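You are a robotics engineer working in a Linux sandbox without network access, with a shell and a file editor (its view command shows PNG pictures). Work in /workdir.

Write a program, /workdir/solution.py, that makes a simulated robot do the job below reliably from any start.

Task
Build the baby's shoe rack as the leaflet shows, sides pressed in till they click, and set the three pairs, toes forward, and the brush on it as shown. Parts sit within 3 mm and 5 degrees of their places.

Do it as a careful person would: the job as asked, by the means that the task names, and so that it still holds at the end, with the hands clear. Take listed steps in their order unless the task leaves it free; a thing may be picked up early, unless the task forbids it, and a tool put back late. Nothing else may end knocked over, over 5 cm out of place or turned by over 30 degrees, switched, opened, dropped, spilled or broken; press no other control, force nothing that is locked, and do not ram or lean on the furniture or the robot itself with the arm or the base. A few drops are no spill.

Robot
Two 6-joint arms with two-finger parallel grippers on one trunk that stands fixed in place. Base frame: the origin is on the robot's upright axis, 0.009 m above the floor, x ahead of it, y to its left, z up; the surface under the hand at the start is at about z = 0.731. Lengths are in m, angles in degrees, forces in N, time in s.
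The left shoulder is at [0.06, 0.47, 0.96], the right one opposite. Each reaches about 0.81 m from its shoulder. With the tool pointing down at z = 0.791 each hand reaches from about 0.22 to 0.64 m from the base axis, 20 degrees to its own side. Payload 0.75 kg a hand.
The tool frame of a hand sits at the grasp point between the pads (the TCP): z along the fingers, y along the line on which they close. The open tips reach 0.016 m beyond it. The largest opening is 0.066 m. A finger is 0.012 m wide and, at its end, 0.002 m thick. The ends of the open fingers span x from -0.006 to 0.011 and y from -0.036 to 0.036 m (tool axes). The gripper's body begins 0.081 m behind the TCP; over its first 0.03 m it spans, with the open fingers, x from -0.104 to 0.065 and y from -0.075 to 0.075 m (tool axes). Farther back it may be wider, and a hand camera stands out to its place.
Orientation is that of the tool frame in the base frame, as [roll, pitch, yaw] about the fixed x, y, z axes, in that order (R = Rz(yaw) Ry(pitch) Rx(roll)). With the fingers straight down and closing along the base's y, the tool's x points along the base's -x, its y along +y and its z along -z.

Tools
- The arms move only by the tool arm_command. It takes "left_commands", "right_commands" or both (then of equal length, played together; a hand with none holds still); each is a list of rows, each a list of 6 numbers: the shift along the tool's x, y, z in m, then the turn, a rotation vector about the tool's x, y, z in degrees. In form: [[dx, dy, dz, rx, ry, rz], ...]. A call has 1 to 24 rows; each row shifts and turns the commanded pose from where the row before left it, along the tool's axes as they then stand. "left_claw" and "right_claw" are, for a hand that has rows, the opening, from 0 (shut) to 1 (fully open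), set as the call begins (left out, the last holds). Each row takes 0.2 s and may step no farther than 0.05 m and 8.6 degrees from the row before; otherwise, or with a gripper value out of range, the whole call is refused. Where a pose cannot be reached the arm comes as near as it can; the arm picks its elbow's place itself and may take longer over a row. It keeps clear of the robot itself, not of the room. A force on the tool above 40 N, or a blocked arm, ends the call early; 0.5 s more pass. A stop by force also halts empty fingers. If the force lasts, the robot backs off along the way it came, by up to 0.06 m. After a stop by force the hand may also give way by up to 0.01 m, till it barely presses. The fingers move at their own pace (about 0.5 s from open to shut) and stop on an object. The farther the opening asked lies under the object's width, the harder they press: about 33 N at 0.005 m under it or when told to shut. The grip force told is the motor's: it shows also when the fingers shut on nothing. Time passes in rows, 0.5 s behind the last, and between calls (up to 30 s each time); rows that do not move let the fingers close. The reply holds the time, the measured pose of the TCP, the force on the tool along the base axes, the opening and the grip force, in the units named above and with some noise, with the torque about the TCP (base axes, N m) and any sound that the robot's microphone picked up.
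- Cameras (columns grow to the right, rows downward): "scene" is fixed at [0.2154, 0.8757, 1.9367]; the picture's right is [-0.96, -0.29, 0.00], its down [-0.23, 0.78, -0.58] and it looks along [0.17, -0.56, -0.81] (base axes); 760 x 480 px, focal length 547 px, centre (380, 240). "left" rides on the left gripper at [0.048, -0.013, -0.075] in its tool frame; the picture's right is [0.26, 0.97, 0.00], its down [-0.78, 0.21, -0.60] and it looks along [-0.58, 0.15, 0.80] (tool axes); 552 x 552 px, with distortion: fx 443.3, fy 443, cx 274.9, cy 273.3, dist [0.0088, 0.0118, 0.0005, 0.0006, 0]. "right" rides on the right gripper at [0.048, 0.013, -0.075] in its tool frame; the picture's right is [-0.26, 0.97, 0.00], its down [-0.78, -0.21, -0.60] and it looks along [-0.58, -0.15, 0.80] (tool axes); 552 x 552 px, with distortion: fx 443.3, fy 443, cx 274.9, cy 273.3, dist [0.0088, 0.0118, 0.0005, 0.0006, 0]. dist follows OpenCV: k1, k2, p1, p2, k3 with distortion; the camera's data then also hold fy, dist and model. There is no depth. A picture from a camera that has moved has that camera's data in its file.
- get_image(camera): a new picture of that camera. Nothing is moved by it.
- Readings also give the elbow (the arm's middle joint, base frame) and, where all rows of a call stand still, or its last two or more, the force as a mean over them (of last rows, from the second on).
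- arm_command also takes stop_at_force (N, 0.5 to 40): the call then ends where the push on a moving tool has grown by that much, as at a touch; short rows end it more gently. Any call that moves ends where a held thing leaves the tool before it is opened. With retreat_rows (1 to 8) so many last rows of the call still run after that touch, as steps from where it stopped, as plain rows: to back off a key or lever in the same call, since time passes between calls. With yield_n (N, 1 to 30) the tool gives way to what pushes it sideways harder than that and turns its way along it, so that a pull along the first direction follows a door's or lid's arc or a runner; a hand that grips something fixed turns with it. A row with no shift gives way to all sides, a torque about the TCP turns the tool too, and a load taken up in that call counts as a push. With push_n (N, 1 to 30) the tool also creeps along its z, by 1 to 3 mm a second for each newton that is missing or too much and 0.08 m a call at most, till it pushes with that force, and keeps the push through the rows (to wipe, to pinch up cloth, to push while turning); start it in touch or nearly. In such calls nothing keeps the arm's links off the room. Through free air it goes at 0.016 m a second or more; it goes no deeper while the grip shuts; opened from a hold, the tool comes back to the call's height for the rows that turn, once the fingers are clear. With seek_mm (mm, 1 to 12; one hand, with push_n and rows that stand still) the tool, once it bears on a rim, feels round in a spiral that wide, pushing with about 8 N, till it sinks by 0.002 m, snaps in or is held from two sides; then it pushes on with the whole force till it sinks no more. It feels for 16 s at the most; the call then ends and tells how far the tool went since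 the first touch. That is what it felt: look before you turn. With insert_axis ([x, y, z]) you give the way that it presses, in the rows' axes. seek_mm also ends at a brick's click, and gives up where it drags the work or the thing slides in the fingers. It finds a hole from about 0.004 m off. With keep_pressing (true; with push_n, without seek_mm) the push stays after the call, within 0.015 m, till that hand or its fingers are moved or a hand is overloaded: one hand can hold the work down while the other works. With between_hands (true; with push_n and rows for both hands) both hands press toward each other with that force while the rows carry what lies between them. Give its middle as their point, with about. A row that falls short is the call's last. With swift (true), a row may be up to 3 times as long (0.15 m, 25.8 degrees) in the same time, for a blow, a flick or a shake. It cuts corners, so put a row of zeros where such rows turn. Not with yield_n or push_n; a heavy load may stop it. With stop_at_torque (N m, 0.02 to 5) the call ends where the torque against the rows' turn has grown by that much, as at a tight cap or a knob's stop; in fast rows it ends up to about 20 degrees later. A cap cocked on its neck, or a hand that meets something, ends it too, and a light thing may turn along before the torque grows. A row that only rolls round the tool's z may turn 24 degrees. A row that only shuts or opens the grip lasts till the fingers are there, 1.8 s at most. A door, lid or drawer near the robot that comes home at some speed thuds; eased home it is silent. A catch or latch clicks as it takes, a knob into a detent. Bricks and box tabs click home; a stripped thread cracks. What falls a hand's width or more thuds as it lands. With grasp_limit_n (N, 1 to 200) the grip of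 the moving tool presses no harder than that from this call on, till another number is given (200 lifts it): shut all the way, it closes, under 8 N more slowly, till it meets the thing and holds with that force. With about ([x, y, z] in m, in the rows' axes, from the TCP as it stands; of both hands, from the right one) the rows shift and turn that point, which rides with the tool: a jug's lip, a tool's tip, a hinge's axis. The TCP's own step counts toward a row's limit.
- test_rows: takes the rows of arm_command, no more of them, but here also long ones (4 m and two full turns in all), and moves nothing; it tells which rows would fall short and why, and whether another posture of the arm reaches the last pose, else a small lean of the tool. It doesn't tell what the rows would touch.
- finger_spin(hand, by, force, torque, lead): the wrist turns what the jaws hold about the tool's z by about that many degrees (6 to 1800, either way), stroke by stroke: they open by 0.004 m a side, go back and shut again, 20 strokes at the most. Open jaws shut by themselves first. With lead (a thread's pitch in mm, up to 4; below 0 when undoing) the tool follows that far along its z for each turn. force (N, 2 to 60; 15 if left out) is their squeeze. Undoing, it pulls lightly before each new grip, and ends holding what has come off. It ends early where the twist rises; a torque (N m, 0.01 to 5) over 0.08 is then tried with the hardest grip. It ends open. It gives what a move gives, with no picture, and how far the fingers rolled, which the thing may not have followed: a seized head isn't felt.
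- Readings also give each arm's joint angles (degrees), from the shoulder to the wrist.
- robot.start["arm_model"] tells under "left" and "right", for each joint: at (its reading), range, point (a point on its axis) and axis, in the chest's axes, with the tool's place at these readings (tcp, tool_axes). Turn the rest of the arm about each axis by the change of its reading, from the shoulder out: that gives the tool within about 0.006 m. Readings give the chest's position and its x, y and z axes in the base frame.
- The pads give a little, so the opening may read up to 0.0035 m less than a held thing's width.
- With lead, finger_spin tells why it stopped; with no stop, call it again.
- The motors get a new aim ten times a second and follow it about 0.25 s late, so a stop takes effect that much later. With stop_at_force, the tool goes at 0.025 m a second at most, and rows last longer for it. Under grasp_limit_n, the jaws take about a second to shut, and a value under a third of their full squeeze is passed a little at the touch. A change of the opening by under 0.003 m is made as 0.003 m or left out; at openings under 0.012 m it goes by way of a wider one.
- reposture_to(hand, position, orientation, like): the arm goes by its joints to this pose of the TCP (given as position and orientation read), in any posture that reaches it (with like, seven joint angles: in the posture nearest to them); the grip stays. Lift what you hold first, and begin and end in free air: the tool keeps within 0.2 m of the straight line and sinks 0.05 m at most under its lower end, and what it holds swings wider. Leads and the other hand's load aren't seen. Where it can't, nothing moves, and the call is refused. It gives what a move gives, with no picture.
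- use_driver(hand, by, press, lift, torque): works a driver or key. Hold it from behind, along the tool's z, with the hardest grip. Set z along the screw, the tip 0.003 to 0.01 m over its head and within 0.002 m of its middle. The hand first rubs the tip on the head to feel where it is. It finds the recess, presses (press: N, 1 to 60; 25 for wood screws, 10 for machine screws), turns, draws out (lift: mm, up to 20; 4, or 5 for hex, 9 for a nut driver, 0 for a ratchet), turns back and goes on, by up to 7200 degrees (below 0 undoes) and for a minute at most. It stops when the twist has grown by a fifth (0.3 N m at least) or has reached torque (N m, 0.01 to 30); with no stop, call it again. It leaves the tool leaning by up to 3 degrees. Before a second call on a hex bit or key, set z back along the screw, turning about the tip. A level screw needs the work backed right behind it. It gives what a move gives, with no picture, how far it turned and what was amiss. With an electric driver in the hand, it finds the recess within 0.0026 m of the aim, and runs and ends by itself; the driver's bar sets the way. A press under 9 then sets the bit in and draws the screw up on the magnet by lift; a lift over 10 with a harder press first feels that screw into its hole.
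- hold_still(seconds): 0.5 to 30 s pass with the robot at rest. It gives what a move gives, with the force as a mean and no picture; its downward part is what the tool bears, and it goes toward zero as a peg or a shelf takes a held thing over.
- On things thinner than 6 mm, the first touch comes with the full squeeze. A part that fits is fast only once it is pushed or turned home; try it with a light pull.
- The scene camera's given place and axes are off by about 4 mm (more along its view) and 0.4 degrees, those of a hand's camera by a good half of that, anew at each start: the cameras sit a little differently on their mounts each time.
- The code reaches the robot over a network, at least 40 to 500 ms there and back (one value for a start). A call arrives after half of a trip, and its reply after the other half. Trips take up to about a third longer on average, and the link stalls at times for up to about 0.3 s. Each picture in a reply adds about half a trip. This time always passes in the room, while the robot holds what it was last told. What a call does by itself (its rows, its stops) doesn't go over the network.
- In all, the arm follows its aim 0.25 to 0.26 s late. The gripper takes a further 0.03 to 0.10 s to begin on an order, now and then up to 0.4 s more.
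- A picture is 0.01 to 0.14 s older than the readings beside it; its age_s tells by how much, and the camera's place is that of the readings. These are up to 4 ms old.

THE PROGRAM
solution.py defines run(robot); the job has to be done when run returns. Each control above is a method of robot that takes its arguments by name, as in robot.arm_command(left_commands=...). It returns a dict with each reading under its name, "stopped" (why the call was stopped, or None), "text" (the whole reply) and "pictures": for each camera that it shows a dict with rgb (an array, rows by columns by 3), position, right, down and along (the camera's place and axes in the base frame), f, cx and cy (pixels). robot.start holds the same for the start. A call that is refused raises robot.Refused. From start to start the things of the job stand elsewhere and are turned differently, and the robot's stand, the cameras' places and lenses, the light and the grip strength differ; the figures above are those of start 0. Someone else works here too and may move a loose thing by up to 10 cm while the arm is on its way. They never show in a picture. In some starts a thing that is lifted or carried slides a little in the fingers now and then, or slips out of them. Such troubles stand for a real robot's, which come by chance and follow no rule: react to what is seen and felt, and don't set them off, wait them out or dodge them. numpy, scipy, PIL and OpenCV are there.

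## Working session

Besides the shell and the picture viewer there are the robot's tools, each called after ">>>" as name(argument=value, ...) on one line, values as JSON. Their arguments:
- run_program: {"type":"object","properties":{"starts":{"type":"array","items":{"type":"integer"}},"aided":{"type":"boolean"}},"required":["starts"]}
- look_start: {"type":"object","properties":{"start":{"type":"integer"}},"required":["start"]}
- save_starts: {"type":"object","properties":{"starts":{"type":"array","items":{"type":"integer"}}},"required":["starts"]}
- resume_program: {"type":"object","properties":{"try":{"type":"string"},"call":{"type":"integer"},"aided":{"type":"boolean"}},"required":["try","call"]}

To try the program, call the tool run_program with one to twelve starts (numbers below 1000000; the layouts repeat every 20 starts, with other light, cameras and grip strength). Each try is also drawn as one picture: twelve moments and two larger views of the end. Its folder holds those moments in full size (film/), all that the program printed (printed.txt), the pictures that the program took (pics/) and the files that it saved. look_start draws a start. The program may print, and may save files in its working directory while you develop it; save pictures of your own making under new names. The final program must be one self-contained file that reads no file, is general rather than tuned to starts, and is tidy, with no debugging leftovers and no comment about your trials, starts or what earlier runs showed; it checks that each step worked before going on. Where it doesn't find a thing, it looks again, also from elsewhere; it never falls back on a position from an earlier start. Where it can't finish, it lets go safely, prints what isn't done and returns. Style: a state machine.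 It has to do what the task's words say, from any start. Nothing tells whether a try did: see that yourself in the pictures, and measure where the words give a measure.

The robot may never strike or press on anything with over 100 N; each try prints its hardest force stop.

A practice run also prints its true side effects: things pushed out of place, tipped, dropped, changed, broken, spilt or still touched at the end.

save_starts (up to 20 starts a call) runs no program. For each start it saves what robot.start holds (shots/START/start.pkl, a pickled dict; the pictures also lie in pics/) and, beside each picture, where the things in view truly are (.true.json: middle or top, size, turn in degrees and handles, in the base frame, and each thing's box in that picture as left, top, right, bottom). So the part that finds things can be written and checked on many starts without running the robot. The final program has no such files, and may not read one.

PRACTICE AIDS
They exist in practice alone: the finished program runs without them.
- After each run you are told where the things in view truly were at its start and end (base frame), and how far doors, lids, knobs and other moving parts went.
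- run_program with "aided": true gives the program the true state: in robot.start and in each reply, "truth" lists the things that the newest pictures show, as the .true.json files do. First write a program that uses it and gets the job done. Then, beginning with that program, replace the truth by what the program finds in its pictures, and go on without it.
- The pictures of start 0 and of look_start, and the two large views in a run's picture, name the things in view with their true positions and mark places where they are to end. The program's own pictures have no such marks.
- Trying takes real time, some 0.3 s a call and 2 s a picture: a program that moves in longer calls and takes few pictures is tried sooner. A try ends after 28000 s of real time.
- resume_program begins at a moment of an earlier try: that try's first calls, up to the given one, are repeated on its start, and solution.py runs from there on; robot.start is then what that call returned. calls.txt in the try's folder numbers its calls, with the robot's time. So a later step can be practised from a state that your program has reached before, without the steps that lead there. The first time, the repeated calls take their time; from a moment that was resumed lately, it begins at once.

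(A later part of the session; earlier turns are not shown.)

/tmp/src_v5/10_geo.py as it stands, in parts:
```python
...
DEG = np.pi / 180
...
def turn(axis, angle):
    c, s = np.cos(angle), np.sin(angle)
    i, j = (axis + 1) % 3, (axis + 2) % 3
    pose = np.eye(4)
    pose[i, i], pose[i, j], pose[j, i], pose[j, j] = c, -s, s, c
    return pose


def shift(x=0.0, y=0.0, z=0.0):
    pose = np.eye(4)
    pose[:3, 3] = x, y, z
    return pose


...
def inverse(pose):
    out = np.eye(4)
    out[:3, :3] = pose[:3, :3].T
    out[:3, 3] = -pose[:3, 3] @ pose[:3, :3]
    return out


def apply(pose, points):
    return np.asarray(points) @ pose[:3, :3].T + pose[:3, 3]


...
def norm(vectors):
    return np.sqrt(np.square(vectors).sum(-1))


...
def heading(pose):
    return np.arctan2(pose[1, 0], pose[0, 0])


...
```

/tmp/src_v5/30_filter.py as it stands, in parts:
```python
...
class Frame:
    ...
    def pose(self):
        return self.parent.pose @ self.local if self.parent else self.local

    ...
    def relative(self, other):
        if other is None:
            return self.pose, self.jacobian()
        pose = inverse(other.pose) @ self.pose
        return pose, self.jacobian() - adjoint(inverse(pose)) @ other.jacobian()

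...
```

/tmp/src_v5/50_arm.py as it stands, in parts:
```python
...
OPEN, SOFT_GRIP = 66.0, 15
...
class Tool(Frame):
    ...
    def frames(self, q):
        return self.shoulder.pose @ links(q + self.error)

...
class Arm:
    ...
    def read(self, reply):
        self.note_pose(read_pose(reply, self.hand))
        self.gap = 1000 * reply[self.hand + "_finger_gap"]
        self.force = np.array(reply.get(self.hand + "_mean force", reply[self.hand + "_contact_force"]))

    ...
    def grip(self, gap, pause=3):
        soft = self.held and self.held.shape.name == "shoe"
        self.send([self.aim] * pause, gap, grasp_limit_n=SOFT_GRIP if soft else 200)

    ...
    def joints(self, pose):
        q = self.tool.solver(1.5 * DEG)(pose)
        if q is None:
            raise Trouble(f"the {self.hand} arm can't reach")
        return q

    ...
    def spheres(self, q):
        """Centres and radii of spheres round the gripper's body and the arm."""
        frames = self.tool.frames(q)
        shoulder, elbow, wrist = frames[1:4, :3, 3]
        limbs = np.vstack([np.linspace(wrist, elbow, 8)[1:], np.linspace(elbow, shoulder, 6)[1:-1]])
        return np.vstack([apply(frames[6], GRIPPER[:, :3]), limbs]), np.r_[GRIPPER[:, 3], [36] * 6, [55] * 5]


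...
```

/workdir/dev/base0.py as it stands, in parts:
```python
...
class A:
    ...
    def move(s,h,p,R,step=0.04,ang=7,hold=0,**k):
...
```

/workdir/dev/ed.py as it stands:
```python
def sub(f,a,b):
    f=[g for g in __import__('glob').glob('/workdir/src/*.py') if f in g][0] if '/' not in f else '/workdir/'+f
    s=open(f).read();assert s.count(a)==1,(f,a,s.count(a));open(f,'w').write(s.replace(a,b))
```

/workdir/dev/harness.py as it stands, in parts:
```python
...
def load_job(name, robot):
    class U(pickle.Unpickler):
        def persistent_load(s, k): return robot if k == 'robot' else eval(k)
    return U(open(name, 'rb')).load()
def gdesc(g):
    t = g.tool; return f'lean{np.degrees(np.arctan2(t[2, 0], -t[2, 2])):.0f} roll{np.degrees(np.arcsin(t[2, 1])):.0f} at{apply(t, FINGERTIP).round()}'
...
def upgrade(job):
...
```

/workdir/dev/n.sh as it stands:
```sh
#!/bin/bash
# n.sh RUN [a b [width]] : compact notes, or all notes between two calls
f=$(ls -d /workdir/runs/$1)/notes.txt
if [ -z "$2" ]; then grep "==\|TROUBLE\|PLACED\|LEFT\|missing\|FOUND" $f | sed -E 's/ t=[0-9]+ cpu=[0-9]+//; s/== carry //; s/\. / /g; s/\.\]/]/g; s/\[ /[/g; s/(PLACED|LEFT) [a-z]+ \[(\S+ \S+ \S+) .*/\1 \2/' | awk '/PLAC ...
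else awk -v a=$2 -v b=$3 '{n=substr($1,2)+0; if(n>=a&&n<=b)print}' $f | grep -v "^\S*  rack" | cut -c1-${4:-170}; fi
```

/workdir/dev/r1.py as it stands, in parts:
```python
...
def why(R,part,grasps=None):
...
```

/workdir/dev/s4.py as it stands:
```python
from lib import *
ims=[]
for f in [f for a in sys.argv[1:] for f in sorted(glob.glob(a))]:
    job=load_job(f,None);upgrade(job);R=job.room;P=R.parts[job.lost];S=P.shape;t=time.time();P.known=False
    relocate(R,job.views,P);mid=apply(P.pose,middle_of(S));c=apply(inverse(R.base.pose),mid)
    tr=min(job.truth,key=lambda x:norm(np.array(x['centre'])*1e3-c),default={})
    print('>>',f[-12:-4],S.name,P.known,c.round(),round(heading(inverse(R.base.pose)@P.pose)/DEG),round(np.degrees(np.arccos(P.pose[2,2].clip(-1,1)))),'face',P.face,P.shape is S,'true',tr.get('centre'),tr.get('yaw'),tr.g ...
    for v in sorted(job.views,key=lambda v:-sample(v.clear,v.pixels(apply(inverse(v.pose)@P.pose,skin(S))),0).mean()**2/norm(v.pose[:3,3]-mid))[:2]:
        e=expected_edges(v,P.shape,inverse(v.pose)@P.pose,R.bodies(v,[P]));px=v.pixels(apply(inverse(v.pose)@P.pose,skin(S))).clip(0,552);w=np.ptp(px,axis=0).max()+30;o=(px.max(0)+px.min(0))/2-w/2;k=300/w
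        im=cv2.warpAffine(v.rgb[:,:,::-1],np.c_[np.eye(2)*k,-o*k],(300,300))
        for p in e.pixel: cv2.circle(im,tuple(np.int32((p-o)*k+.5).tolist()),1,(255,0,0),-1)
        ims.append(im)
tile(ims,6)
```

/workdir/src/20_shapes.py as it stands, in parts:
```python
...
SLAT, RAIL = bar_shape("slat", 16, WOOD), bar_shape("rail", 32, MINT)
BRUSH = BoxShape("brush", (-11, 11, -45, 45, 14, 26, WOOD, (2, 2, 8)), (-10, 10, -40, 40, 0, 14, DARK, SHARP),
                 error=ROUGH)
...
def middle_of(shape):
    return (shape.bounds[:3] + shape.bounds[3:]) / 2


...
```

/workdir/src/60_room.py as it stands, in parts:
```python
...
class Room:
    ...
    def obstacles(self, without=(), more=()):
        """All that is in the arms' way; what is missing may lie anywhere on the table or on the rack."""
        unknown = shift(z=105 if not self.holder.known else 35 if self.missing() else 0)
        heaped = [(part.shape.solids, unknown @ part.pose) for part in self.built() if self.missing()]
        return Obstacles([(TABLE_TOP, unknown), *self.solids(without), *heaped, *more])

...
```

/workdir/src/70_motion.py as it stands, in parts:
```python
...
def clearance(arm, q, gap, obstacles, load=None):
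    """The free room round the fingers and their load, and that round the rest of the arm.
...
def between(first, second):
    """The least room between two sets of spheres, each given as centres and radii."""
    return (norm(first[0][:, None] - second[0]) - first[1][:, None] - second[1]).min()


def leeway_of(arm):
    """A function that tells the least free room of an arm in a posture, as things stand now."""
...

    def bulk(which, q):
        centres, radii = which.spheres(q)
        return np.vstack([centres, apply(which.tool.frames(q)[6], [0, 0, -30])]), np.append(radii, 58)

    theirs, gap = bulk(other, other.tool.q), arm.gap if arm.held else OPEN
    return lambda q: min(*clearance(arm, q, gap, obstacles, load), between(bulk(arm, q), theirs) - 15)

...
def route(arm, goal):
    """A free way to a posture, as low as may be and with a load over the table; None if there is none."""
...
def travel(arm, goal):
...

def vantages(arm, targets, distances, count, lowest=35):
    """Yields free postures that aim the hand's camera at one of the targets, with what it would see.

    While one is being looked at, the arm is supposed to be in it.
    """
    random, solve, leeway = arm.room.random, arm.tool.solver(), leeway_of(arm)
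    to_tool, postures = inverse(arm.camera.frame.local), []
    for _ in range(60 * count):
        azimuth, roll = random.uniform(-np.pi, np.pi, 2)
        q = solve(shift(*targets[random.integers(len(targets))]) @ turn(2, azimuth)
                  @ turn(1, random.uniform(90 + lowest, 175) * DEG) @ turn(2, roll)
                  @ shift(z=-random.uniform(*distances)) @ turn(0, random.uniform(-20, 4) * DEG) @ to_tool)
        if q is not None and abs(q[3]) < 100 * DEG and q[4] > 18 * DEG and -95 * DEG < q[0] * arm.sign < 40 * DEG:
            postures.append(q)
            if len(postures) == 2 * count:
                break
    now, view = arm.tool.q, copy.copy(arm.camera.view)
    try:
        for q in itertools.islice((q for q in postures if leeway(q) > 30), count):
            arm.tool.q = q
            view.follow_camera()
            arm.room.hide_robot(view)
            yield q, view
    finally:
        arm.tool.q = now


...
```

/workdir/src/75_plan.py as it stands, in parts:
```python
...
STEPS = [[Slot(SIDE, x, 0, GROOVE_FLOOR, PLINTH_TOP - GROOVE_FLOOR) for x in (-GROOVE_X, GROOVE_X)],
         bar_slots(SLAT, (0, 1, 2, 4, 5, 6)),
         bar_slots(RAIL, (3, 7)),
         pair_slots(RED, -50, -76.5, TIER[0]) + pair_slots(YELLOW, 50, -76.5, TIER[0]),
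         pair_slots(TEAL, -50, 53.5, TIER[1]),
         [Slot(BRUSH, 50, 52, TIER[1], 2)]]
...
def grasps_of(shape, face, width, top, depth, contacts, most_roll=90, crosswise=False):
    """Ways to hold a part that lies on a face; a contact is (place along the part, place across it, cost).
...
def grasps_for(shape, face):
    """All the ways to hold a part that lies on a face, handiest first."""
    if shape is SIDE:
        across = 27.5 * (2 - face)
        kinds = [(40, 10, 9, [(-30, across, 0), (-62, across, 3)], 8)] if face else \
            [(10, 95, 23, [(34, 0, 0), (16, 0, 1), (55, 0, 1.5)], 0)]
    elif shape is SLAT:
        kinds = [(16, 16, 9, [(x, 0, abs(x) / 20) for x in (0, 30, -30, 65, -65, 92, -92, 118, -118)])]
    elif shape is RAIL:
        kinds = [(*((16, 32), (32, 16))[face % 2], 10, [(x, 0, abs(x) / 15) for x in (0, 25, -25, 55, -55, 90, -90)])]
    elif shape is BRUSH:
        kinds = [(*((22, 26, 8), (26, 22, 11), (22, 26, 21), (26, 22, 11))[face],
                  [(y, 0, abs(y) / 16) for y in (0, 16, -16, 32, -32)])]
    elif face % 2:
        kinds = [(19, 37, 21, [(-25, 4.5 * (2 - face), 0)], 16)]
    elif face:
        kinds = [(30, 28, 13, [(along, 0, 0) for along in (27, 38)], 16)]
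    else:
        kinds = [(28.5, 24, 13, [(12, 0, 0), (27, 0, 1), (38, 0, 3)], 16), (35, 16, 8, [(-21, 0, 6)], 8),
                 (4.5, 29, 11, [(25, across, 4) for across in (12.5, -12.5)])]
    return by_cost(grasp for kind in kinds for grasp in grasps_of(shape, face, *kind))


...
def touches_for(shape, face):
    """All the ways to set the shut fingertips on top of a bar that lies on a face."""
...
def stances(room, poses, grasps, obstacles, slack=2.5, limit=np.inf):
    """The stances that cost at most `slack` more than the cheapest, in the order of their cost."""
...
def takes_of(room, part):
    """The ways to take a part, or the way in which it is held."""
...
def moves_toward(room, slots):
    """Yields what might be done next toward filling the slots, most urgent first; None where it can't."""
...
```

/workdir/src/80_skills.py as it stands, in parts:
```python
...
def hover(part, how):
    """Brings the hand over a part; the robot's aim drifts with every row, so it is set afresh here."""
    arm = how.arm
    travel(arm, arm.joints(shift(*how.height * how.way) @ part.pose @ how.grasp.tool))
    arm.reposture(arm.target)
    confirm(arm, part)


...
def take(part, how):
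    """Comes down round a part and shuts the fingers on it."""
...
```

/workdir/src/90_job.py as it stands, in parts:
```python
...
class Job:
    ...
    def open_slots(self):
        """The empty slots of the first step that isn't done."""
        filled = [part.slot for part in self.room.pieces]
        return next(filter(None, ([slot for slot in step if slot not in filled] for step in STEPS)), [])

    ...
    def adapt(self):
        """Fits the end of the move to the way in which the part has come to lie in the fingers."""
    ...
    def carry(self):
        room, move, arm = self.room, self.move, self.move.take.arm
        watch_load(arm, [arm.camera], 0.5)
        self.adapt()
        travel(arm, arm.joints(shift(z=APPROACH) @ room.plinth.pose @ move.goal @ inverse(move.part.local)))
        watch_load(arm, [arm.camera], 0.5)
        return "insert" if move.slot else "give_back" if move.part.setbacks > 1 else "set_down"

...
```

```bash
cd /workdir/dev; python3 - <<'E'
from ed import sub
sub('70_motion','def leeway_of(arm):','def leeway_of(arm, gap=OPEN):')
sub('70_motion','arm.gap if arm.held else OPEN\n','arm.gap if arm.held else gap\n')
sub('70_motion','def route(arm, goal):','def route(arm, goal, gap=OPEN):')
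sub('70_motion','leeway, start = leeway_of(arm), arm.target','leeway, start = leeway_of(arm, gap), arm.target')
sub('70_motion','''def travel(arm, goal):
    path, other = route(arm, goal), arm.room.other(arm)''','''def travel(arm, goal, gap=OPEN):
    """Takes an arm to a posture; empty fingers go to the opening `gap`."""
    path, other = route(arm, goal, gap), arm.room.other(arm)''')
sub('70_motion','''        path = route(arm, goal)
''','''        path = route(arm, goal, gap)
''')
sub('70_motion','None if arm.held else OPEN)','None if arm.held else gap)')
sub('75_plan','''    body = min(body, *clearance(arm, high, OPEN, obstacles))
    if body < 4:
        return None
    margin, play = max((min(play, 4, 1.3 * clearance(arm, low, grasp.width + 2 * play, obstacles)[0]), play)
                       for play in (2, 3, 4.5, 7))
''','''    margin, play = max((min(play, 4, 1.3 * clearance(arm, low, grasp.width + 2 * play, obstacles)[0]), play)
                       for play in (2, 3, 4.5, 7))
    fingers, above = np.min([clearance(arm, q, grasp.width + 2 * play, obstacles) for q in ((low + high) / 2, high)], 0)
    if fingers < 2 or above < 4:
        return None
    body = min(body, *clearance(arm, high, OPEN, obstacles))
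''')
sub('80_skills','''@ part.pose @ how.grasp.tool))
    arm.reposture''','''@ part.pose @ how.grasp.tool), how.gap)
    arm.reposture''')
sub('80_skills','''    arm.grip(how.gap, 1)
''','')
E
cat r1.py; python3 - <<'E'
from r1 import *
for r,i in (('031_start111',None),('031_start120',19)):
    job=load_job(sorted(glob.glob(f'/workdir/runs/{r}/job*.pkl'))[-1],None);upgrade(job);R=job.room
    p=R.parts[i] if i else [p for p in R.pieces if p.shape is SLAT and not p.slot][0];print(apply(inverse(R.base.pose),p.pose[:3,3]),len(takes_of(R,p)));why(R,p)
    m=next(filter(None,moves_toward(R,job.open_slots())),None);print(m and (m.kind,m.cost,gdesc(m.take.grasp)))
    if not i: print(len(stances(R,[p.pose],touches_for(p.shape,0),R.obstacles([p]))))
E
```

```text
from p1 import *
import collections
def why(R,part,grasps=None):
    O=R.obstacles([part]);T=Obstacles([(TABLE_TOP,np.eye(4))]);out=collections.defaultdict(list)
    for arm in R.arms:
        solve=arm.tool.solver()
        for g in grasps or grasps_for(part.shape,0):
            tool=part.pose@g.tool;low=solve(tool)
            if low is None: continue
            high=solve(shift(z=60)@tool);f,b=clearance(arm,low,g.width+4,O);f0,b0=clearance(arm,low,g.width+4,T)
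            k='table/own' if f0<1.5 or b0<4 else 'things' if f<1.5 or b<4 else 'high' if high is None else 'ok' if stance(arm,part.pose,g,O) else 'highclear'
            out[arm.hand,k].append((round(min(f,b),1),gdesc(g)))
    d=[(part.pose[:2,3]-a.tool.shoulder.pose[:2,3]) for a in R.arms];print(part.shape.name,part.pose[:3,3].round(),[int(norm(x)) for x in d],[(a.tool.error/DEG).round(1).tolist() for a in R.arms],R.base.pose[:3,3].round())
    for k,v in out.items(): print('  ',k,len(v),v[0],max(v))
if __name__=='__main__':
  for run,sel in (('025_start111',lambda p:p.shape is SLAT and p.pose[0,3]<225),('025_start112',lambda p:p.shape is SLAT and p.pose[0,3]<245),('025_start113',lambda p:p.shape is BRUSH),('025_start117',lambda p:p.shape.name=='shoe' and p.pose[1,3]>-50),('025_start110',lambda p:p.shape.name=='shoe' and p.pose[1,3]>-90)):
    R=load_job(sorted(glob.glob(f'/workdir/runs/{run}/job*.pkl'))[0],None).room;print(run)
    for p in filter(sel,R.pieces): why(R,p)
  R=truth_room(18)
  for p in R.pieces:
    if p.shape is BRUSH or p.pose[0,3]>720: why(R,p)
[179.654 331.381 745.671] 0
slat [175. 329.   0.] [184, 810] [[0.5, -0.0, -0.0, -1.6, 0.6, -4.0], [-0.1, -0.7, -0.0, 0.5, 0.6, 0.8]] [  -4.   -2. -746.]
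   ('left', 'table/own') 1061 (np.float64(-35.3), 'lean-0 roll0 at[0. 0. 7.]') (np.float64(-7.1), 'lean-0 roll-24 at[-118.    1.    8.]')
   ('right', 'table/own') 53 (np.float64(-44.3), 'lean40 roll0 at[-92.   0.   7.]') (np.float64(-23.8), 'lean-40 roll16 at[-118.    0.    9.]')
('drag', np.float64(6.638570542546047), 'lean15 roll-30 at[-85.   0.  17.]')
8
[393.808 -29.785 756.515] 0
brush [393. -25.  26.] [600, 550] [[-2.0, 0.0, 0.1, 6.3, -2.4, 0.6], [-0.7, -0.3, 0.4, 1.7, -0.9, 3.1]] [  -2.    1. -731.]
None
```

```bash
cd /workdir/dev; sed -i 's/grasps_for(part.shape,0)/grasps_for(part.shape,part.face)/' r1.py; python3 - <<'E'
from r1 import *
job=load_job(sorted(glob.glob(f'/workdir/runs/031_start120/job*.pkl'))[-1],None);upgrade(job);R=job.room;p=R.parts[19];why(R,p);print(p.relative(R.plinth)[0][:3,3])
why(R,p,grasps_of(BRUSH,2,20,26,9,[(y,0,0) for y in (0,16,-16,30,-30)]))
E
```

```text
brush [393. -25.  26.] [600, 550] [[-2.0, 0.0, 0.1, 6.3, -2.4, 0.6], [-0.7, -0.3, 0.4, 1.7, -0.9, 3.1]] [  -2.    1. -731.]
   ('left', 'things') 416 (np.float64(-6.8), 'lean170 roll-0 at[ 0.  0. 21.]') (np.float64(-1.9), 'lean170 roll-0 at[  0. -16.  21.]')
   ('left', 'table/own') 107 (np.float64(-20.0), 'lean-130 roll0 at[ 0.  0. 20.]') (np.float64(-7.0), 'lean-130 roll8 at[  0. -32.  18.]')
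   ('right', 'things') 556 (np.float64(-3.7), 'lean180 roll-0 at[ 0.  0. 21.]') (np.float64(-1.9), 'lean170 roll-0 at[  0. -16.  21.]')
   ('right', 'table/own') 150 (np.float64(-20.0), 'lean-130 roll0 at[ 0.  0. 20.]') (np.float64(-4.7), 'lean-140 roll0 at[  0. -32.  21.]')
[146.628   8.171  25.999]
brush [393. -25.  26.] [600, 550] [[-2.0, 0.0, 0.1, 6.3, -2.4, 0.6], [-0.7, -0.3, 0.4, 1.7, -0.9, 3.1]] [  -2.    1. -731.]
   ('left', 'things') 436 (np.float64(-20.2), 'lean120 roll-0 at[-0.  0.  9.]') (np.float64(1.1), 'lean160 roll-0 at[  0. -16.   9.]')
   ('left', 'table/own') 107 (np.float64(-9.0), 'lean120 roll-16 at[ 1.  0. 12.]') (np.float64(-2.7), 'lean-130 roll8 at[  0. -16.  10.]')
   ('right', 'table/own') 177 (np.float64(-20.2), 'lean120 roll-0 at[-0.  0.  9.]') (np.float64(-0.9), 'lean-140 roll8 at[  0. -30.  10.]')
   ('right', 'things') 582 (np.float64(-11.2), 'lean130 roll-0 at[-0.  0.  9.]') (np.float64(1.3), 'lean180 roll8 at[ 0. 16. 10.]')
```

```bash
cd /workdir/dev; python3 - <<'E'
from ed import sub
sub('75_plan','''        kinds = [(*((22, 26, 8), (26, 22, 11), (22, 26, 21), (26, 22, 11))[face],
                  [(y, 0, abs(y) / 16) for y in (0, 16, -16, 32, -32)])]
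''','''        deep = ((22, 26, 8), (26, 22, 11), (22, 26, 21), (26, 22, 11))[face]
        shallow = ((22, 26, 5.5), (26, 22, 4.4), (20, 26, 5.5), (26, 22, 4.4))[face]
        kinds = [(*size, [(y, 0, cost + abs(y) / 16) for y in (0, 16, -16, 32, -32)])
                 for size, cost in ((deep, 0), (shallow, 8))]
''')
from r1 import *
job=load_job(sorted(glob.glob(f'/workdir/runs/031_start120/job*.pkl'))[-1],None);upgrade(job);R=job.room;p=R.parts[19]
m=next(filter(None,moves_toward(R,job.open_slots())),None);print(m and (m.kind,m.cost,gdesc(m.take.grasp)))
E
./n.sh 031_start104 95 128 170 | grep -v "view\|home\|rough\|finds" | cut -c1-170; grep -A3 "^124 \|^ *124" ../runs/031_start104/calls.txt | cut -c1-100 | head -3; python3 - <<'E'
import pickle
L=pickle.load(open('/workdir/runs/031_start104/log.pkl','rb'))
for i in (123,124): print(L[i][2]['text'][:330].replace('\n',' '),L[i][2]['left_joint angles'])
E
```

```text
('hand_over', np.float64(14.728436187452248), 'lean-170 roll8 at[  0. -16.   7.]')
[97] take hover miss [ 0.76 -0.77 -1.31] at grasp [ 0.09 -0.19 -1.67 -0.03 -0.02 0.21] [0.42 0.38 0.73]
[98] closed 9.20 of 10.00
[99] in hand [ 0.27 -0.19 -1.85 -0.13 -0.11 0.07] 1.40 gap 9.20
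[101] in hand [ 0.04 0.2 -2.07 0.2 0.09 0.02] 1.65 gap 9.20
[103] TROUBLE carry the right hand doesn't hold the side
[106] == search t=249
[117] FOUND side [506.87 56.91 21. -76.02 64.67 76.02] face 1
[117] == hand_over t=271 cpu=32 side 3 left lean52 roll90 at[ 2. -30. 20.] cost 3.21 from [507. 57. 21.] to [ 372. -112. 125.]
[124] EXTRA {'left hand out of reach, approached as far as the arm can': 'row 2 (row 2: the arm would meet the other arm; short by 0.008 m and 0.0 degrees)'}
[124] TROUBLE pick the left arm was stopped: out of reach
[125] EXTRA {'left hand out of reach, approached as far as the arm can': 'row 1 (row 1: the arm would meet the other arm; short by 0.005 m and 1.0 degrees)'}
[125] TROUBLE recover the left arm was stopped: out of reach
[127] == hand_over t=290 cpu=35 side 3 left lean42 roll90 at[ 1. -30. 20.] cost 3.76 from [507. 57. 21.] to [359. 9. 129.]
124 286.6 s arm_command
125 287.4 s arm_command
126 289.7 s arm_command
t: 286.6 left_position: [0.5332, 0.0683, 0.8274] left_orientation: [179.4, 21.3, -169.1] left_contact_force: [-2.5, 2.7, 1.7] left_moment: [0.01, 0.02, 0.0] left_finger_gap: 0.054 left_finger_force: 0.0 left_joint angles: [46.1, 57.6, 0.0, 43.3, -19.4, 68.8, 62.5] left_elbow: [0.258, 0.2652, 1.0698] left hand out of reach, appro [46.1, 57.6, 0.0, 43.3, -19.4, 68.8, 62.5]
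t: 287.4 left_position: [0.5345, 0.0664, 0.8278] left_orientation: [180.0, 21.7, -169.1] left_contact_force: [1.1, -1.2, 0.3] left_moment: [0.03, 0.04, -0.03] left_finger_gap: 0.054 left_finger_force: 0.0 left_joint angles: [46.1, 57.6, 0.0, 43.3, -19.5, 68.1, 62.5] left_elbow: [0.258, 0.2652, 1.0698] left hand out of reach, app [46.1, 57.6, 0.0, 43.3, -19.5, 68.1, 62.5]
```

```bash
cd /workdir/dev; python3 - <<'E'
from ed import sub
sub('70_motion','''def leeway_of(arm, gap=OPEN):''','''def bulk(arm, q):
    """Spheres round an arm and all that its fingers may reach."""
    centres, radii = arm.spheres(q)
    return np.vstack([centres, apply(arm.tool.frames(q)[6], [0, 0, -30])]), np.append(radii, 58)


def leeway_of(arm, gap=OPEN):''')
sub('70_motion','''
    def bulk(which, q):
        centres, radii = which.spheres(q)
        return np.vstack([centres, apply(which.tool.frames(q)[6], [0, 0, -30])]), np.append(radii, 58)

''','')
sub('70_motion','''def vantages(''','''def clear_way(how):
    """Sends the other arm off if it is idle and near to where a stance would be."""
    other = how.arm.room.other(how.arm)
    if not other.held and between(bulk(how.arm, how.q), bulk(other, other.tool.q)) < 40:
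        travel(other, other.rest)


def vantages(''')
sub('80_skills','''    arm = how.arm
    travel(arm, arm.joints(shift(*how.height''','''    arm = how.arm
    clear_way(how)
    travel(arm, arm.joints(shift(*how.height''')
sub('90_job','''        self.adapt()
        travel(arm,''','''        self.adapt()
        clear_way(move.leave)
        travel(arm,''')
open('ev2.py','w').write('''from lib import *
from scipy.optimize import least_squares
Y=[-110,-78,-46,-14,20,52,84,116];BAR=np.array([[0,y,(29.4,84.4)[i//4]+8*(i%4==3)] for i,y in enumerate(Y)]);rows=[]
for d in [d for a in sys.argv[1:] for d in sorted(glob.glob('/workdir/runs/'+a))]:
    if 'placed 17' not in open(d+'/printed.txt').read() and 'placed 16' not in open(d+'/printed.txt').read(): continue
    T=pickle.load(open(d+'/log.pkl','rb'))[-1][2]['truth'];R=load_job(d+'/end.pkl',None).room;P=[t for t in T if 'plinth' in t['name']]
    c=np.array(P[0]['centre'])*1e3;pts=lambda ks:np.array([t['centre'] for t in T if any(k in t['name'] for k in ks)]).reshape(-1,3)*1e3
    loc=lambda p,v:(p-c-[*v[:2],0])@turn(2,np.radians(P[0]['yaw']+v[2]))[:3,:3]
    def err(p,G): e=p[:,None]-G;return e[range(len(p)),norm(e).argmin(1)]
    v=least_squares(lambda v:np.r_[err(loc(pts(['slat','rail']),v),BAR).ravel(),v*1.5],[0,0,0],loss='cauchy').x;S=loc(pts(['shoe']),v)+[0,0,8];yw=[t['yaw']-P[0]['yaw']-v[2] for t in T if 'shoe' in t['name']]
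    for k,sl in enumerate(sum(STEPS[3:],[])):
        for p in R.pieces:
            if p.slot is sl:
                g=apply(sl.poses[0],middle_of(p.shape));i=norm(S-g).argmin();L=p.relative(R.plinth)[0]
                rows.append([k,*(S[i]-g)[:2],(yw[i]+90)%180-90,*(apply(L,middle_of(p.shape))-g)[:2],(heading(L)/DEG+90)%180-90])
A=np.array(rows);np.set_printoptions(precision=1)
for k in range(7): B=A[A[:,0]==k];print(k,len(B),'true',B[:,1:4].mean(0),B[:,1:4].std(0),'own',B[:,4:].mean(0),B[:,4:].std(0),'true-own',(B[:,1:4]-B[:,4:]).mean(0),(B[:,1:4]-B[:,4:]).std(0))
print(np.sort(norm(A[:,1:3]))[-8:],np.sort(abs(A[:,3]))[-6:],np.sort(norm(A[:,4:6]))[-6:])
''')
E
python3 ev2.py '02[35]*' '03*'
```

```text
0 14 true [ 1.  -0.1 -0.5] [0.9 0.8 0.9] own [ 0.5 -0.1 -0.3] [1.  0.7 1. ] true-own [ 0.4  0.  -0.2] [0.5 0.3 0.5]
1 14 true [-0.3 -0.2  0.9] [0.7 0.6 1.1] own [ 0.3 -0.2  1. ] [1.  0.8 0.9] true-own [-0.6 -0.  -0.1] [0.7 0.5 0.6]
2 14 true [-0.4 -0.2 -0.7] [0.7 0.7 0.5] own [-0.3  0.  -0.4] [0.8 0.8 0.6] true-own [-0.  -0.2 -0.3] [0.6 0.4 0.5]
3 14 true [-0.9  0.6  0.8] [0.8 0.8 0.5] own [-0.3  0.7  0.3] [0.6 0.5 0.6] true-own [-0.6 -0.1  0.5] [0.6 0.4 0.4]
4 14 true [ 1.  -0.2 -0.8] [0.5 0.6 0.8] own [ 0.4 -0.1 -0.4] [0.7 0.6 1.1] true-own [ 0.6 -0.1 -0.3] [0.4 0.3 0.6]
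5 14 true [-0.  -0.5  0.6] [0.9 0.9 1. ] own [ 0.5 -0.   0.7] [0.8 1.1 1.3] true-own [-0.5 -0.4 -0.1] [0.3 0.6 0.6]
6 10 true [-1.4 -0.6 -0.2] [0.5 0.6 0.7] own [-1.4 -0.1 -0.1] [0.4 0.6 0.6] true-own [ 0.  -0.5 -0.2] [0.5 0.3 0.2]
[2.1 2.2 2.2 2.3 2.3 2.4 2.4 2.6] [2.  2.  2.  2.9 3.  3.7] [1.9 2.  2.1 2.1 2.2 2.2]
```

```bash
cd /workdir/dev; for d in ../runs/03[01]_start1{00,04,13,14,17,22}; do grep -h "lowered\|PLACED\|LEFT\|in hand" $d/notes.txt 2>/dev/null | grep -B2 "\(PLACED\|LEFT\) brush" | sed -E 's/^\[[0-9]+\] //; s/ gap.*//; s/([0-9]\.[0-9])[0-9]/\1/g' | tr '\n' '|'; echo; done | grep .; ls ../runs/031_start122/film | tail -4; python3 -c "
from PIL import Image
im=Image.open('/workdir/runs/031_start122/film.png');print(im.size);w,h=im.size;im.crop((0,int(h*.55),w,h)).save('/tmp/a.png')"
```

```text
in hand [-1.0 -1.0 -1.7 -0.6 2.0 0.5] 1.0|lowered -0.6 [ 0.1 -0.3 -0.6 -0.2 -0.0 -0.1] [ 2.1 5.4 -0.6]|PLACED brush [ 0.7 0.1 -0.1 0.0 0.0 -0.5 ] 0.6|
in hand [ 0.1 -0.0 -2.2 0.2 -0.2 0.6] 2.1|lowered 0.9 [-0.6 -0.6 0.9 -0.1 0.1 -0.1] [-2.6 -0.1 3.5]|LEFT brush [ 0.1 -0.8 0.0 -0.0 0. -0.0] 1.0|--|in hand [-1.0 -0.9 1.9 0.2 1.8 0.3 ] 1.0|lowered -0.1 [-0.5 0.3 -0.1 0.0 -0.0 -0.0] [2.2 4.1 0.3]|PLACED brush [ 0.2 -0.2 0.0 0.0 0.0 0.2] 0.7|
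in hand [-0.1 1.1 3.9 -0.1 0.8 -0.0] 1.4|lowered -0.1 [ 1.0 0.7 -0.1 0.2 0.1 0.1] [-0.8 0.2 4.6]|LEFT brush [ 1.4 0.4 -0.0 0. 0.0 0.0] 0.8|--|in hand [ 0.8 -1.4 -0.5 0.5 -2.2 0.1] 0.9|lowered -0.0 [-0.7 1.0 -0.0 0.2 0.1 -0.1] [-0.3 0.7 4.3]|LEFT brush [-0.6 2.0 -0.0 0.0 -0.0 -0.1] 0.6|--|in hand [ 1.0 -1.7 -1.2 -0.1 -1.8 1.2] 1.0|lowered -0.2 [-0.6 -0.6 -0.2 0.0 0.2 -0.0] [-0.2 0.2 0.9]|PLACED brush [-1.4 -0.0 -0.1 0.0 -0.0 -0.3] 0.7|
in hand [ 0.1 -0.3 -1.2 0.4 -0.3 0.3] 1.7|lowered 0.6 [-1.0 -1.2 0.6 -0.0 0.0 -0.1] [-0.0 1.4 5.0]|LEFT brush [-0.9 -0.9 -0.0 0. -0. -0.1] 0.6|--|in hand [ 1.5 0.3 0.0 -0.9 -4.6 -1.2] 1.0|lowered 0.8 [-0.1 -0.6 0.8 0.0 0.0 0.1] [-0.2 -0.1 2.2]|PLACED brush [-1.0 -0.5 -0.0 -0.0 -0.0 1.5] 0.5|
in hand [-1.7 -0.2 0.7 0.0 2.1 0.3] 0.9|lowered 0.0 [ 0.1 -0.2 0.0 -0.0 -0.0 -0.0] [-1.5 -2.1 2.6]|PLACED brush [ 1.0 -0.2 -0.0 -0.0 0.0 0.1] 0.7|
in hand [ 0.0 -0.0 -1.4 0.2 -0.0 -0.3 ] 2.8|lowered 0.6 [-0.6 0.3 0.5 0.1 -0.0 0.0] [-1.5 -0.3 0.2]|LEFT brush [-4.1 1.1 -0.0 0.0 -0. 0.8] 0.9|--|in hand [-1.1 -0.1 -0.1 0.2 2.0 -0.4] 0.9|lowered -0.3 [ 0.2 -0.3 -0.3 0.2 0.2 -0.0] [ 2.8 3.6 -0.3]|PLACED brush [ 0.9 -0.2 -0.0 0.0 0.0 0.6] 0.7|
08_1254s.png
09_1632s.png
10_2013s.png
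11_2293s.png
(1280, 1000)
```

View /tmp/a.png

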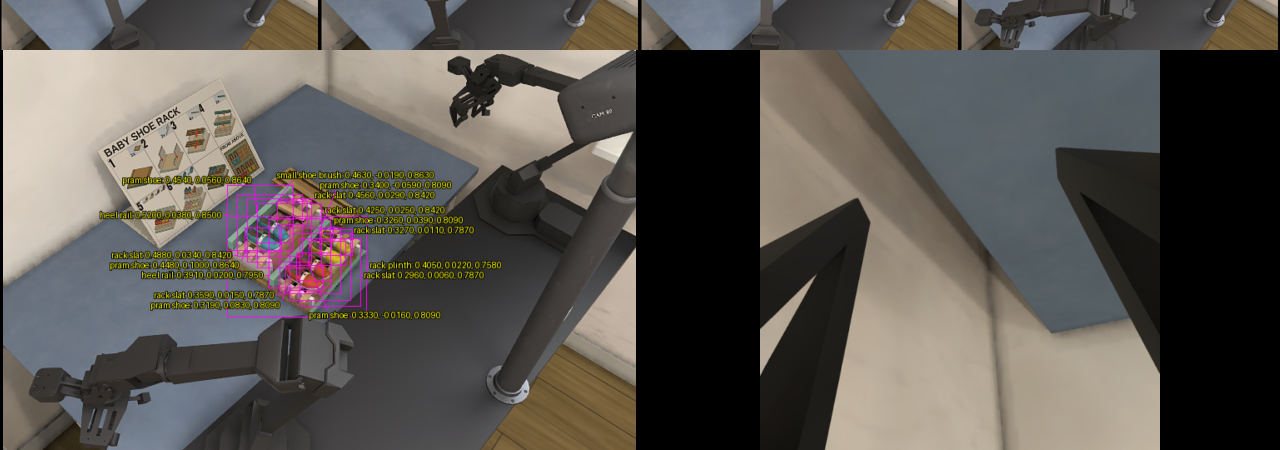

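```bash
cd /workdir; wc -l src/*.py; ls dev; ls | head -50; cat dev/mk.sh
```

```text
   150 src/10_geo.py
   228 src/20_shapes.py
    84 src/30_filter.py
   256 src/40_vision.py
   205 src/50_arm.py
   346 src/60_room.py
   150 src/65_search.py
   229 src/70_motion.py
   388 src/75_plan.py
   184 src/80_skills.py
   303 src/90_job.py
  2523 total
a1.py
a2.py
above.npy
b1.py
b2.py
b3.py
ba4.pkl
base0.py
crop.py
d1.py
d2.py
d3.py
e1.py
e2.py
e3.py
e4.py
ed.py
ev.py
ev2.py
f1.py
f2.py
f3.py
fing.npy
g1.py
g2.py
geo0.py
h1.py
harness.py
hy_006_start12_left.npy
hy_006_start12_right.npy
hy_006_start2_left.npy
hy_006_start2_right.npy
hy_006_start7_left.npy
hy_006_start7_right.npy
j1.py
j2.py
j3.py
j4.py
j5.py
j6.py
j7.py
k1.py
k2.py
k3.py
k_006_start12.pkl
k_006_start2.pkl
k_006_start7.pkl
kin0.py
l2.py
lay.py
lib.py
look0.py
m1.py
mk.sh
mont.py
n.sh
n2.py
p1.py
p2.pkl
p2.py
p3.py
plot.py
poses4.pkl
q1.py
q2.py
r1.py
r2.py
r3.py
rect.py
run_body.py
run_dev.py
run_drag.py
run_drop.py
run_ik.py
run_lim.py
run_slip.py
run_survey.py
s1.py
s2.py
s3.py
s4.py
sheet.py
t.sh
t1.py
t2.py
t3.py
t4.py
t5.py
t6.py
tb.py
tr.py
v.py
v_006_start12.pkl
v_006_start2.pkl
v_006_start7.pkl
vis0.py
w1.py
x1.py
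x2.py
dev
pics
runs
shots
solution.py
src
start0
#!/bin/bash
# mk.sh MOVES [RESUME] [runner]
cd /workdir; (cat src/*.py dev/harness.py; echo "MOVES=${1:-99}; RESUME='$2'"; cat dev/${3:-run_dev}.py) > solution.py; python3 -c "import solution"; date
```

```bash
cd /workdir; cat src/90_job.py
```

```text
# --------------------------------------------------------------------- job

WORK_AREA = (MAP[..., 0] > 195) & (MAP[..., 0] < 770) & (np.abs(MAP[..., 1] - 10) < 550)
SEATED = spread(0.7, 0.7, 2.5, 0.7, 1.5, 0.3)
MOST_MOVES, MOST_TROUBLES, MOST_SEARCHES = 90, 25, 6


class Job:
    """The state machine: each state is a method that returns the name of the next one."""

    def __init__(self, robot):
        self.room = Room(robot)
        self.views, self.move, self.comeback = [], None, "start"
        self.troubles = self.searches = 0

    def open_slots(self):
        """The empty slots of the first step that isn't done."""
        filled = [part.slot for part in self.room.pieces]
        return next(filter(None, ([slot for slot in step if slot not in filled] for step in STEPS)), [])

    def start(self):
        for arm in self.room.arms:
            arm.reposture(arm.rest)
        self.overview = self.room.shoot(self.room.scene)
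        return "find_plinth"

    def find_plinth(self):
        room, views = self.room, []
        room.discover([self.overview], [room.plinth], sigma=LYING * [8, 8, 1, 1, 1, 3])
        while not room.plinth.known and len(views) < 12:
            sweep(room, views, norm(MAP - [420, 30]) < 150 + 30 * len(views), 1)
            room.discover(views[-1:], [room.plinth], sigma=spread(20, 20, 20, 4, 4, 5))
        if not room.plinth.known:
            raise Trouble("the plinth isn't to be seen")
        pose, doubt = room.plinth.pose, 30 if views else 15
        note("plinth", len(views), pose[:3, 3], heading(pose) / DEG)
        room.plinth.settle(None, shift(*pose[:2, 3]) @ turn(2, heading(pose)), np.zeros(6))
        room.base.blur(spread(doubt, doubt, 0, 0, 0, doubt / 8))
        return "calibrate"

    def calibrate(self):
        room = self.room
        self.views = [view for arm in room.arms for view in calibrate(arm)[2:]]
        room.match(self.overview, room.plinth)
        self.overview.pose = room.scene.frame.pose
        room.discover_leaflet(self.overview)
        note("leaflet", room.leaflet.known, room.leaflet.pose[:3, 3])
        return "survey"

    def survey(self):
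        """Looks over the whole table for the things as they were laid out."""
        room = self.room
        views, self.views = sweep(room, self.views, WORK_AREA, 12), []
        if not room.plinth.known:
            room.discover(views, [room.plinth])
        if not room.holder.known:
            room.holder.shape = FULL_HOLDER
            room.discover(views, [room.holder])
            room.holder.shape = HOLDER
            for side, x in zip(room.pieces, (-HOLDER_X, HOLDER_X)) if room.holder.known else ():
                side.settle(room.holder, shift(x, 0, HOLDER_FLOOR), spread(0.4, 0.6, 0.5, 0.05, 1, 0.1))
        missing = [part for part in room.pieces if not part.known and part.shape is not SIDE]
        for _, group in itertools.groupby(missing, lambda part: (part.shape.name, part.shape.paint)):
            room.discover(views, list(group))
        room.map_table(views)
        note("missing", [i for i, p in enumerate(room.parts) if not p.known])
        return "choose"

    def search(self):
        """Looks for lost parts, which may lie anyhow: round where they were last, or else everywhere."""
        room, area = self.room, self.room.table_area()
        if self.searches % 2 and all(part.home is not None for part in room.missing()):
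            area &= np.any([norm(MAP - part.pose[:2, 3]) < 180 for part in room.missing()], 0)
        views = sweep(room, [], area, 14)
        for part in room.missing():
            pose = rough_pose(room, [Novelty(room, view) for view in views], part.shape)
            if pose is not None:
                views += look_round(room, apply(pose, skin(part.shape)))
            relocate(room, views, part)
            for slot in self.open_slots() if part.known and part.shape is not SIDE else ():
                if slot.shape is part.shape and slot.error(part.relative(room.plinth)[0]) < 2.3:
                    room.fill(slot, part)
            note("FOUND" if part.known else "NOT FOUND", part.shape.name, fmt(to_twist(part.pose)), "face", part.face)
        return "choose"

    def choose(self):
        """Settles what is in doubt, then plans the next move."""
        room = self.room
        for part in [room.plinth] + room.pieces:
            if part.known and part.misses > 1 and part not in room.built()[1:] and not room.holder_of(part):
                if not inspect(room, part, np.inf):
                    part.lose()
        self.searches = self.searches + 1 if room.missing() else 0
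        if self.searches > MOST_SEARCHES:
            return "unload"
        if room.missing():
            return "search" if room.plinth.known and room.holder.known else "survey"
        if not self.open_slots():
            return "review"
        self.move = move = next(filter(None, moves_toward(room, self.open_slots())), None)
        if not move or sum(part.moves for part in room.pieces) > MOST_MOVES:
            return "unload"
        move.goal = inverse(room.plinth.pose) @ move.leave.pose
        move.part.moves += 1
        return move.kind if move.take.arm.held else "approach"

    def approach(self):
        part, how = self.move.part, self.move.take
        if not inspect(self.room, part, 0.6, arms=[how.arm], most=2) and part.misses:
            part.misses += 1
            return "choose"
        part.failed_grasps.append(how.grasp)
        hover(part, how)
        return "drag" if self.move.kind == "drag" else "pick"

    def drag(self):
        move = self.move
        draw_along(move.part, move.take, (move.leave.pose - move.take.pose)[:3, 3])
        return "check"

    def pick(self):
        part, how = self.move.part, self.move.take
        take(part, how)
        lift(how.arm)
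        part.failed_grasps, part.setbacks = [], 0
        return self.move.kind

    def hand_over(self):
        """Passes an overturned part to the other hand."""
        room, part, giver = self.room, self.move.part, self.move.take.arm
        watch_load(giver, [giver.camera], 0.5)
        move = plan_hand_over(room, part)
        if not move:
            raise Trouble("the hands find no place to meet")
        note("meet", move.leave.pose[:3, 3], gdesc(move.get.grasp), move.leave.way, move.get.way, move.cost)
        travel(giver, move.leave.q)
        watch_load(giver, [giver.camera], 0.5)
        inspect(room, part, 1.0, move.get.arm.tool, most=2)
        hover(part, move.get)
        pass_on(part, move.leave, move.get)
        watch_load(move.get.arm, [move.get.arm.camera, giver.camera], 0.5)
        return "choose"

    def adapt(self):
        """Fits the end of the move to the way in which the part has come to lie in the fingers."""
        room, move = self.room, self.move
        goals = [room.plinth.pose @ goal for goal in (move.slot.entries if move.slot else [move.goal])
                 if goal[:3, 0] @ move.goal[:3, 0] > 0]
        leave = best_pair(takes_of(room, move.part), goals, room.obstacles([move.part]))[2]
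        if leave:
            move.leave, move.goal = leave, inverse(room.plinth.pose) @ leave.pose

    def carry(self):
        room, move, arm = self.room, self.move, self.move.take.arm
        watch_load(arm, [arm.camera], 0.5)
        self.adapt()
        clear_way(move.leave)
        travel(arm, arm.joints(shift(z=APPROACH) @ room.plinth.pose @ move.goal @ inverse(move.part.local)))
        watch_load(arm, [arm.camera], 0.5)
        return "insert" if move.slot else "give_back" if move.part.setbacks > 1 else "set_down"

    def set_down(self):
        move, arm = self.move, self.move.take.arm
        put_down(arm, move.goal, 6, 6)
        let_go(arm, move.leave.gap)
        move.part.flatten()
        return "check"

    def give_back(self):
        """Lays down a part that isn't held as thought, to find it afresh."""
        move, arm = self.move, self.move.take.arm
        lower(arm, move.leave.pose)
        let_go(arm, move.leave.gap)
        move.part.lose()
        return "choose"

    def insert(self):
        room, move, part, arm = self.room, self.move, self.move.part, self.move.take.arm
        guided = part.shape in GUIDED
        arm.glide(shift(z=move.slot.depth + 14) @ room.plinth.pose @ move.goal @ inverse(part.local))
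        room.observe(arm.camera)
        inspect(room, part, 0.5 if guided else 1.2, room.plinth, most=3)
        note("inspected", fmt(to_twist(arm.grasp.tool @ part.local)), part.scatter(room.plinth))
        if part.misses > 1 or room.plinth.misses > 1:
            raise Trouble(f"the {part.shape.name} isn't seen over its place")
        self.adapt()
        room.clicked = False
        put_down(arm, move.goal, move.slot.depth, 2.6 if guided else 1.4)
        if part.shape is SIDE:
            press(arm)
        let_go(arm, move.leave.gap)
        if guided:
            part.settle(room.plinth, move.slot.nearest(move.goal), SEATED)
        else:
            part.flatten()
        return "seat" if part.shape is SIDE and not room.clicked else "check"

    def seat(self):
        """Presses a side home that slid through the fingers before it clicked."""
        room, part = self.room, self.move.part
        inspect(room, part, 0.7)
        ways = stances(room, [part.pose], TOOTH_GRASPS, room.obstacles([part]))
        if not ways:
            raise Trouble("the side can't be pressed")
        how = ways[0]
        how.gap = how.grasp.width + 11
        hover(part, how)
        take(part, how)
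        how.arm.glide(shift(z=2) @ room.plinth.pose @ self.move.goal @ inverse(part.local), 3)
        press(how.arm)
        let_go(how.arm, how.gap)
        part.settle(room.plinth, self.move.goal, SEATED)
        return "check"

    def check(self):
        """Looks whether the part lies where it was left, and whether that is near enough to its slot."""
        room, part, slot = self.room, self.move.part, self.move.slot
        seen = [room.observe(arm.camera).fits[part] for arm in room.arms]
        if not any(fit and fit.good for fit in seen) or slot and part.scatter(room.plinth) > 0.9:
            part.known = inspect(room, part, 0.9, room.plinth) or not part.misses
        allowed = 2.7 if part.shape in GUIDED else min(1.9 + 0.2 * part.redos, 2.7)
        if slot and part.shape is SIDE and room.clicked:
            part.known, allowed = True, np.inf
        if slot and part.known and slot.error(part.relative(room.plinth)[0]) < allowed:
            room.fill(slot, part)
        elif slot:
            part.redos += 1
        note("PLACED" if part.slot else "LEFT", part.shape.name, fmt(to_twist(inverse(self.move.goal) @ part.relative(room.plinth)[0])), part.scatter(room.plinth))
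        return "choose"

    def review(self):
        """Looks over the finished rack for anything that was nudged since it was set down."""
        room = self.room
        free = [part for part in room.pieces if part.shape not in GUIDED]
        for part in free:
            part.blur(LYING * [1.5, 1.5, 1, 1, 1, 2])
        for part in free:
            if part.scatter(room.plinth) > 0.9:
                part.known = inspect(room, part, 0.9, room.plinth) or not part.misses
        for part in free:
            note("review", part.shape.name, part.known, part.slot.error(part.local), fmt(to_twist(inverse(part.slot.poses[0]) @ part.local)))
            if not part.known or part.slot.error(part.local) > min(2.3 + 0.2 * part.redos, 2.9):
                part.slot, part.redos = None, part.redos + 1
        return "withdraw" if all(part.slot for part in free) else "choose"

    def recover(self):
        """Gets the hands into free air after a trouble, and notes a part that was lost."""
        for arm in self.room.arms:
            if arm.held:
                arm.held.setbacks += 1
                arm.grip(0)
                if not arm.holds():
                    arm.held.lose()
                    arm.held = None
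                    arm.grip(arm.gap + 6)
            if leeway_of(arm)(arm.target) < 15:
                rise(arm)
            if not arm.synced:
                arm.reposture(arm.target)
        return self.comeback

    def unload(self):
        """Sets down what a hand still holds when the job is given up."""
        for arm in self.room.arms:
            if arm.held:
                with contextlib.suppress(Trouble):
                    move = plan_parking(self.room, arm.held)
                    if move:
                        travel(arm, arm.joints(shift(z=APPROACH) @ move.leave.pose @ inverse(arm.held.local)))
                with contextlib.suppress(Trouble):
                    lower(arm, shift(z=-arm.held.pose[2, 3]) @ arm.held.pose)
                let_go(arm, arm.gap + 8)
        return "withdraw"

    def withdraw(self):
        for arm in self.room.arms:
            with contextlib.suppress(Trouble):
                travel(arm, arm.rest)
        return "report"

    def report(self):
        filled = [part.slot for part in self.room.pieces]
        left = [slot.shape.name for step in STEPS for slot in step if slot not in filled]
        print(f"Not done; not in place: {', '.join(left)}." if left else "The rack is built and filled.")

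    def after_trouble(self, state):
        """The state to go on with when one has failed."""
        self.troubles += 1
        if state != "recover":
            self.comeback = state if state in ("start", "find_plinth", "calibrate") else "choose"
        return "withdraw" if state == "unload" else "recover" if self.troubles < MOST_TROUBLES else "unload"


def run(robot):
    job, state = Job(robot), "start"
    while state:
        try:
            state = getattr(job, state)()
        except Trouble as trouble:
            print(f"{state}: {trouble}")
            state = job.after_trouble(state)
```

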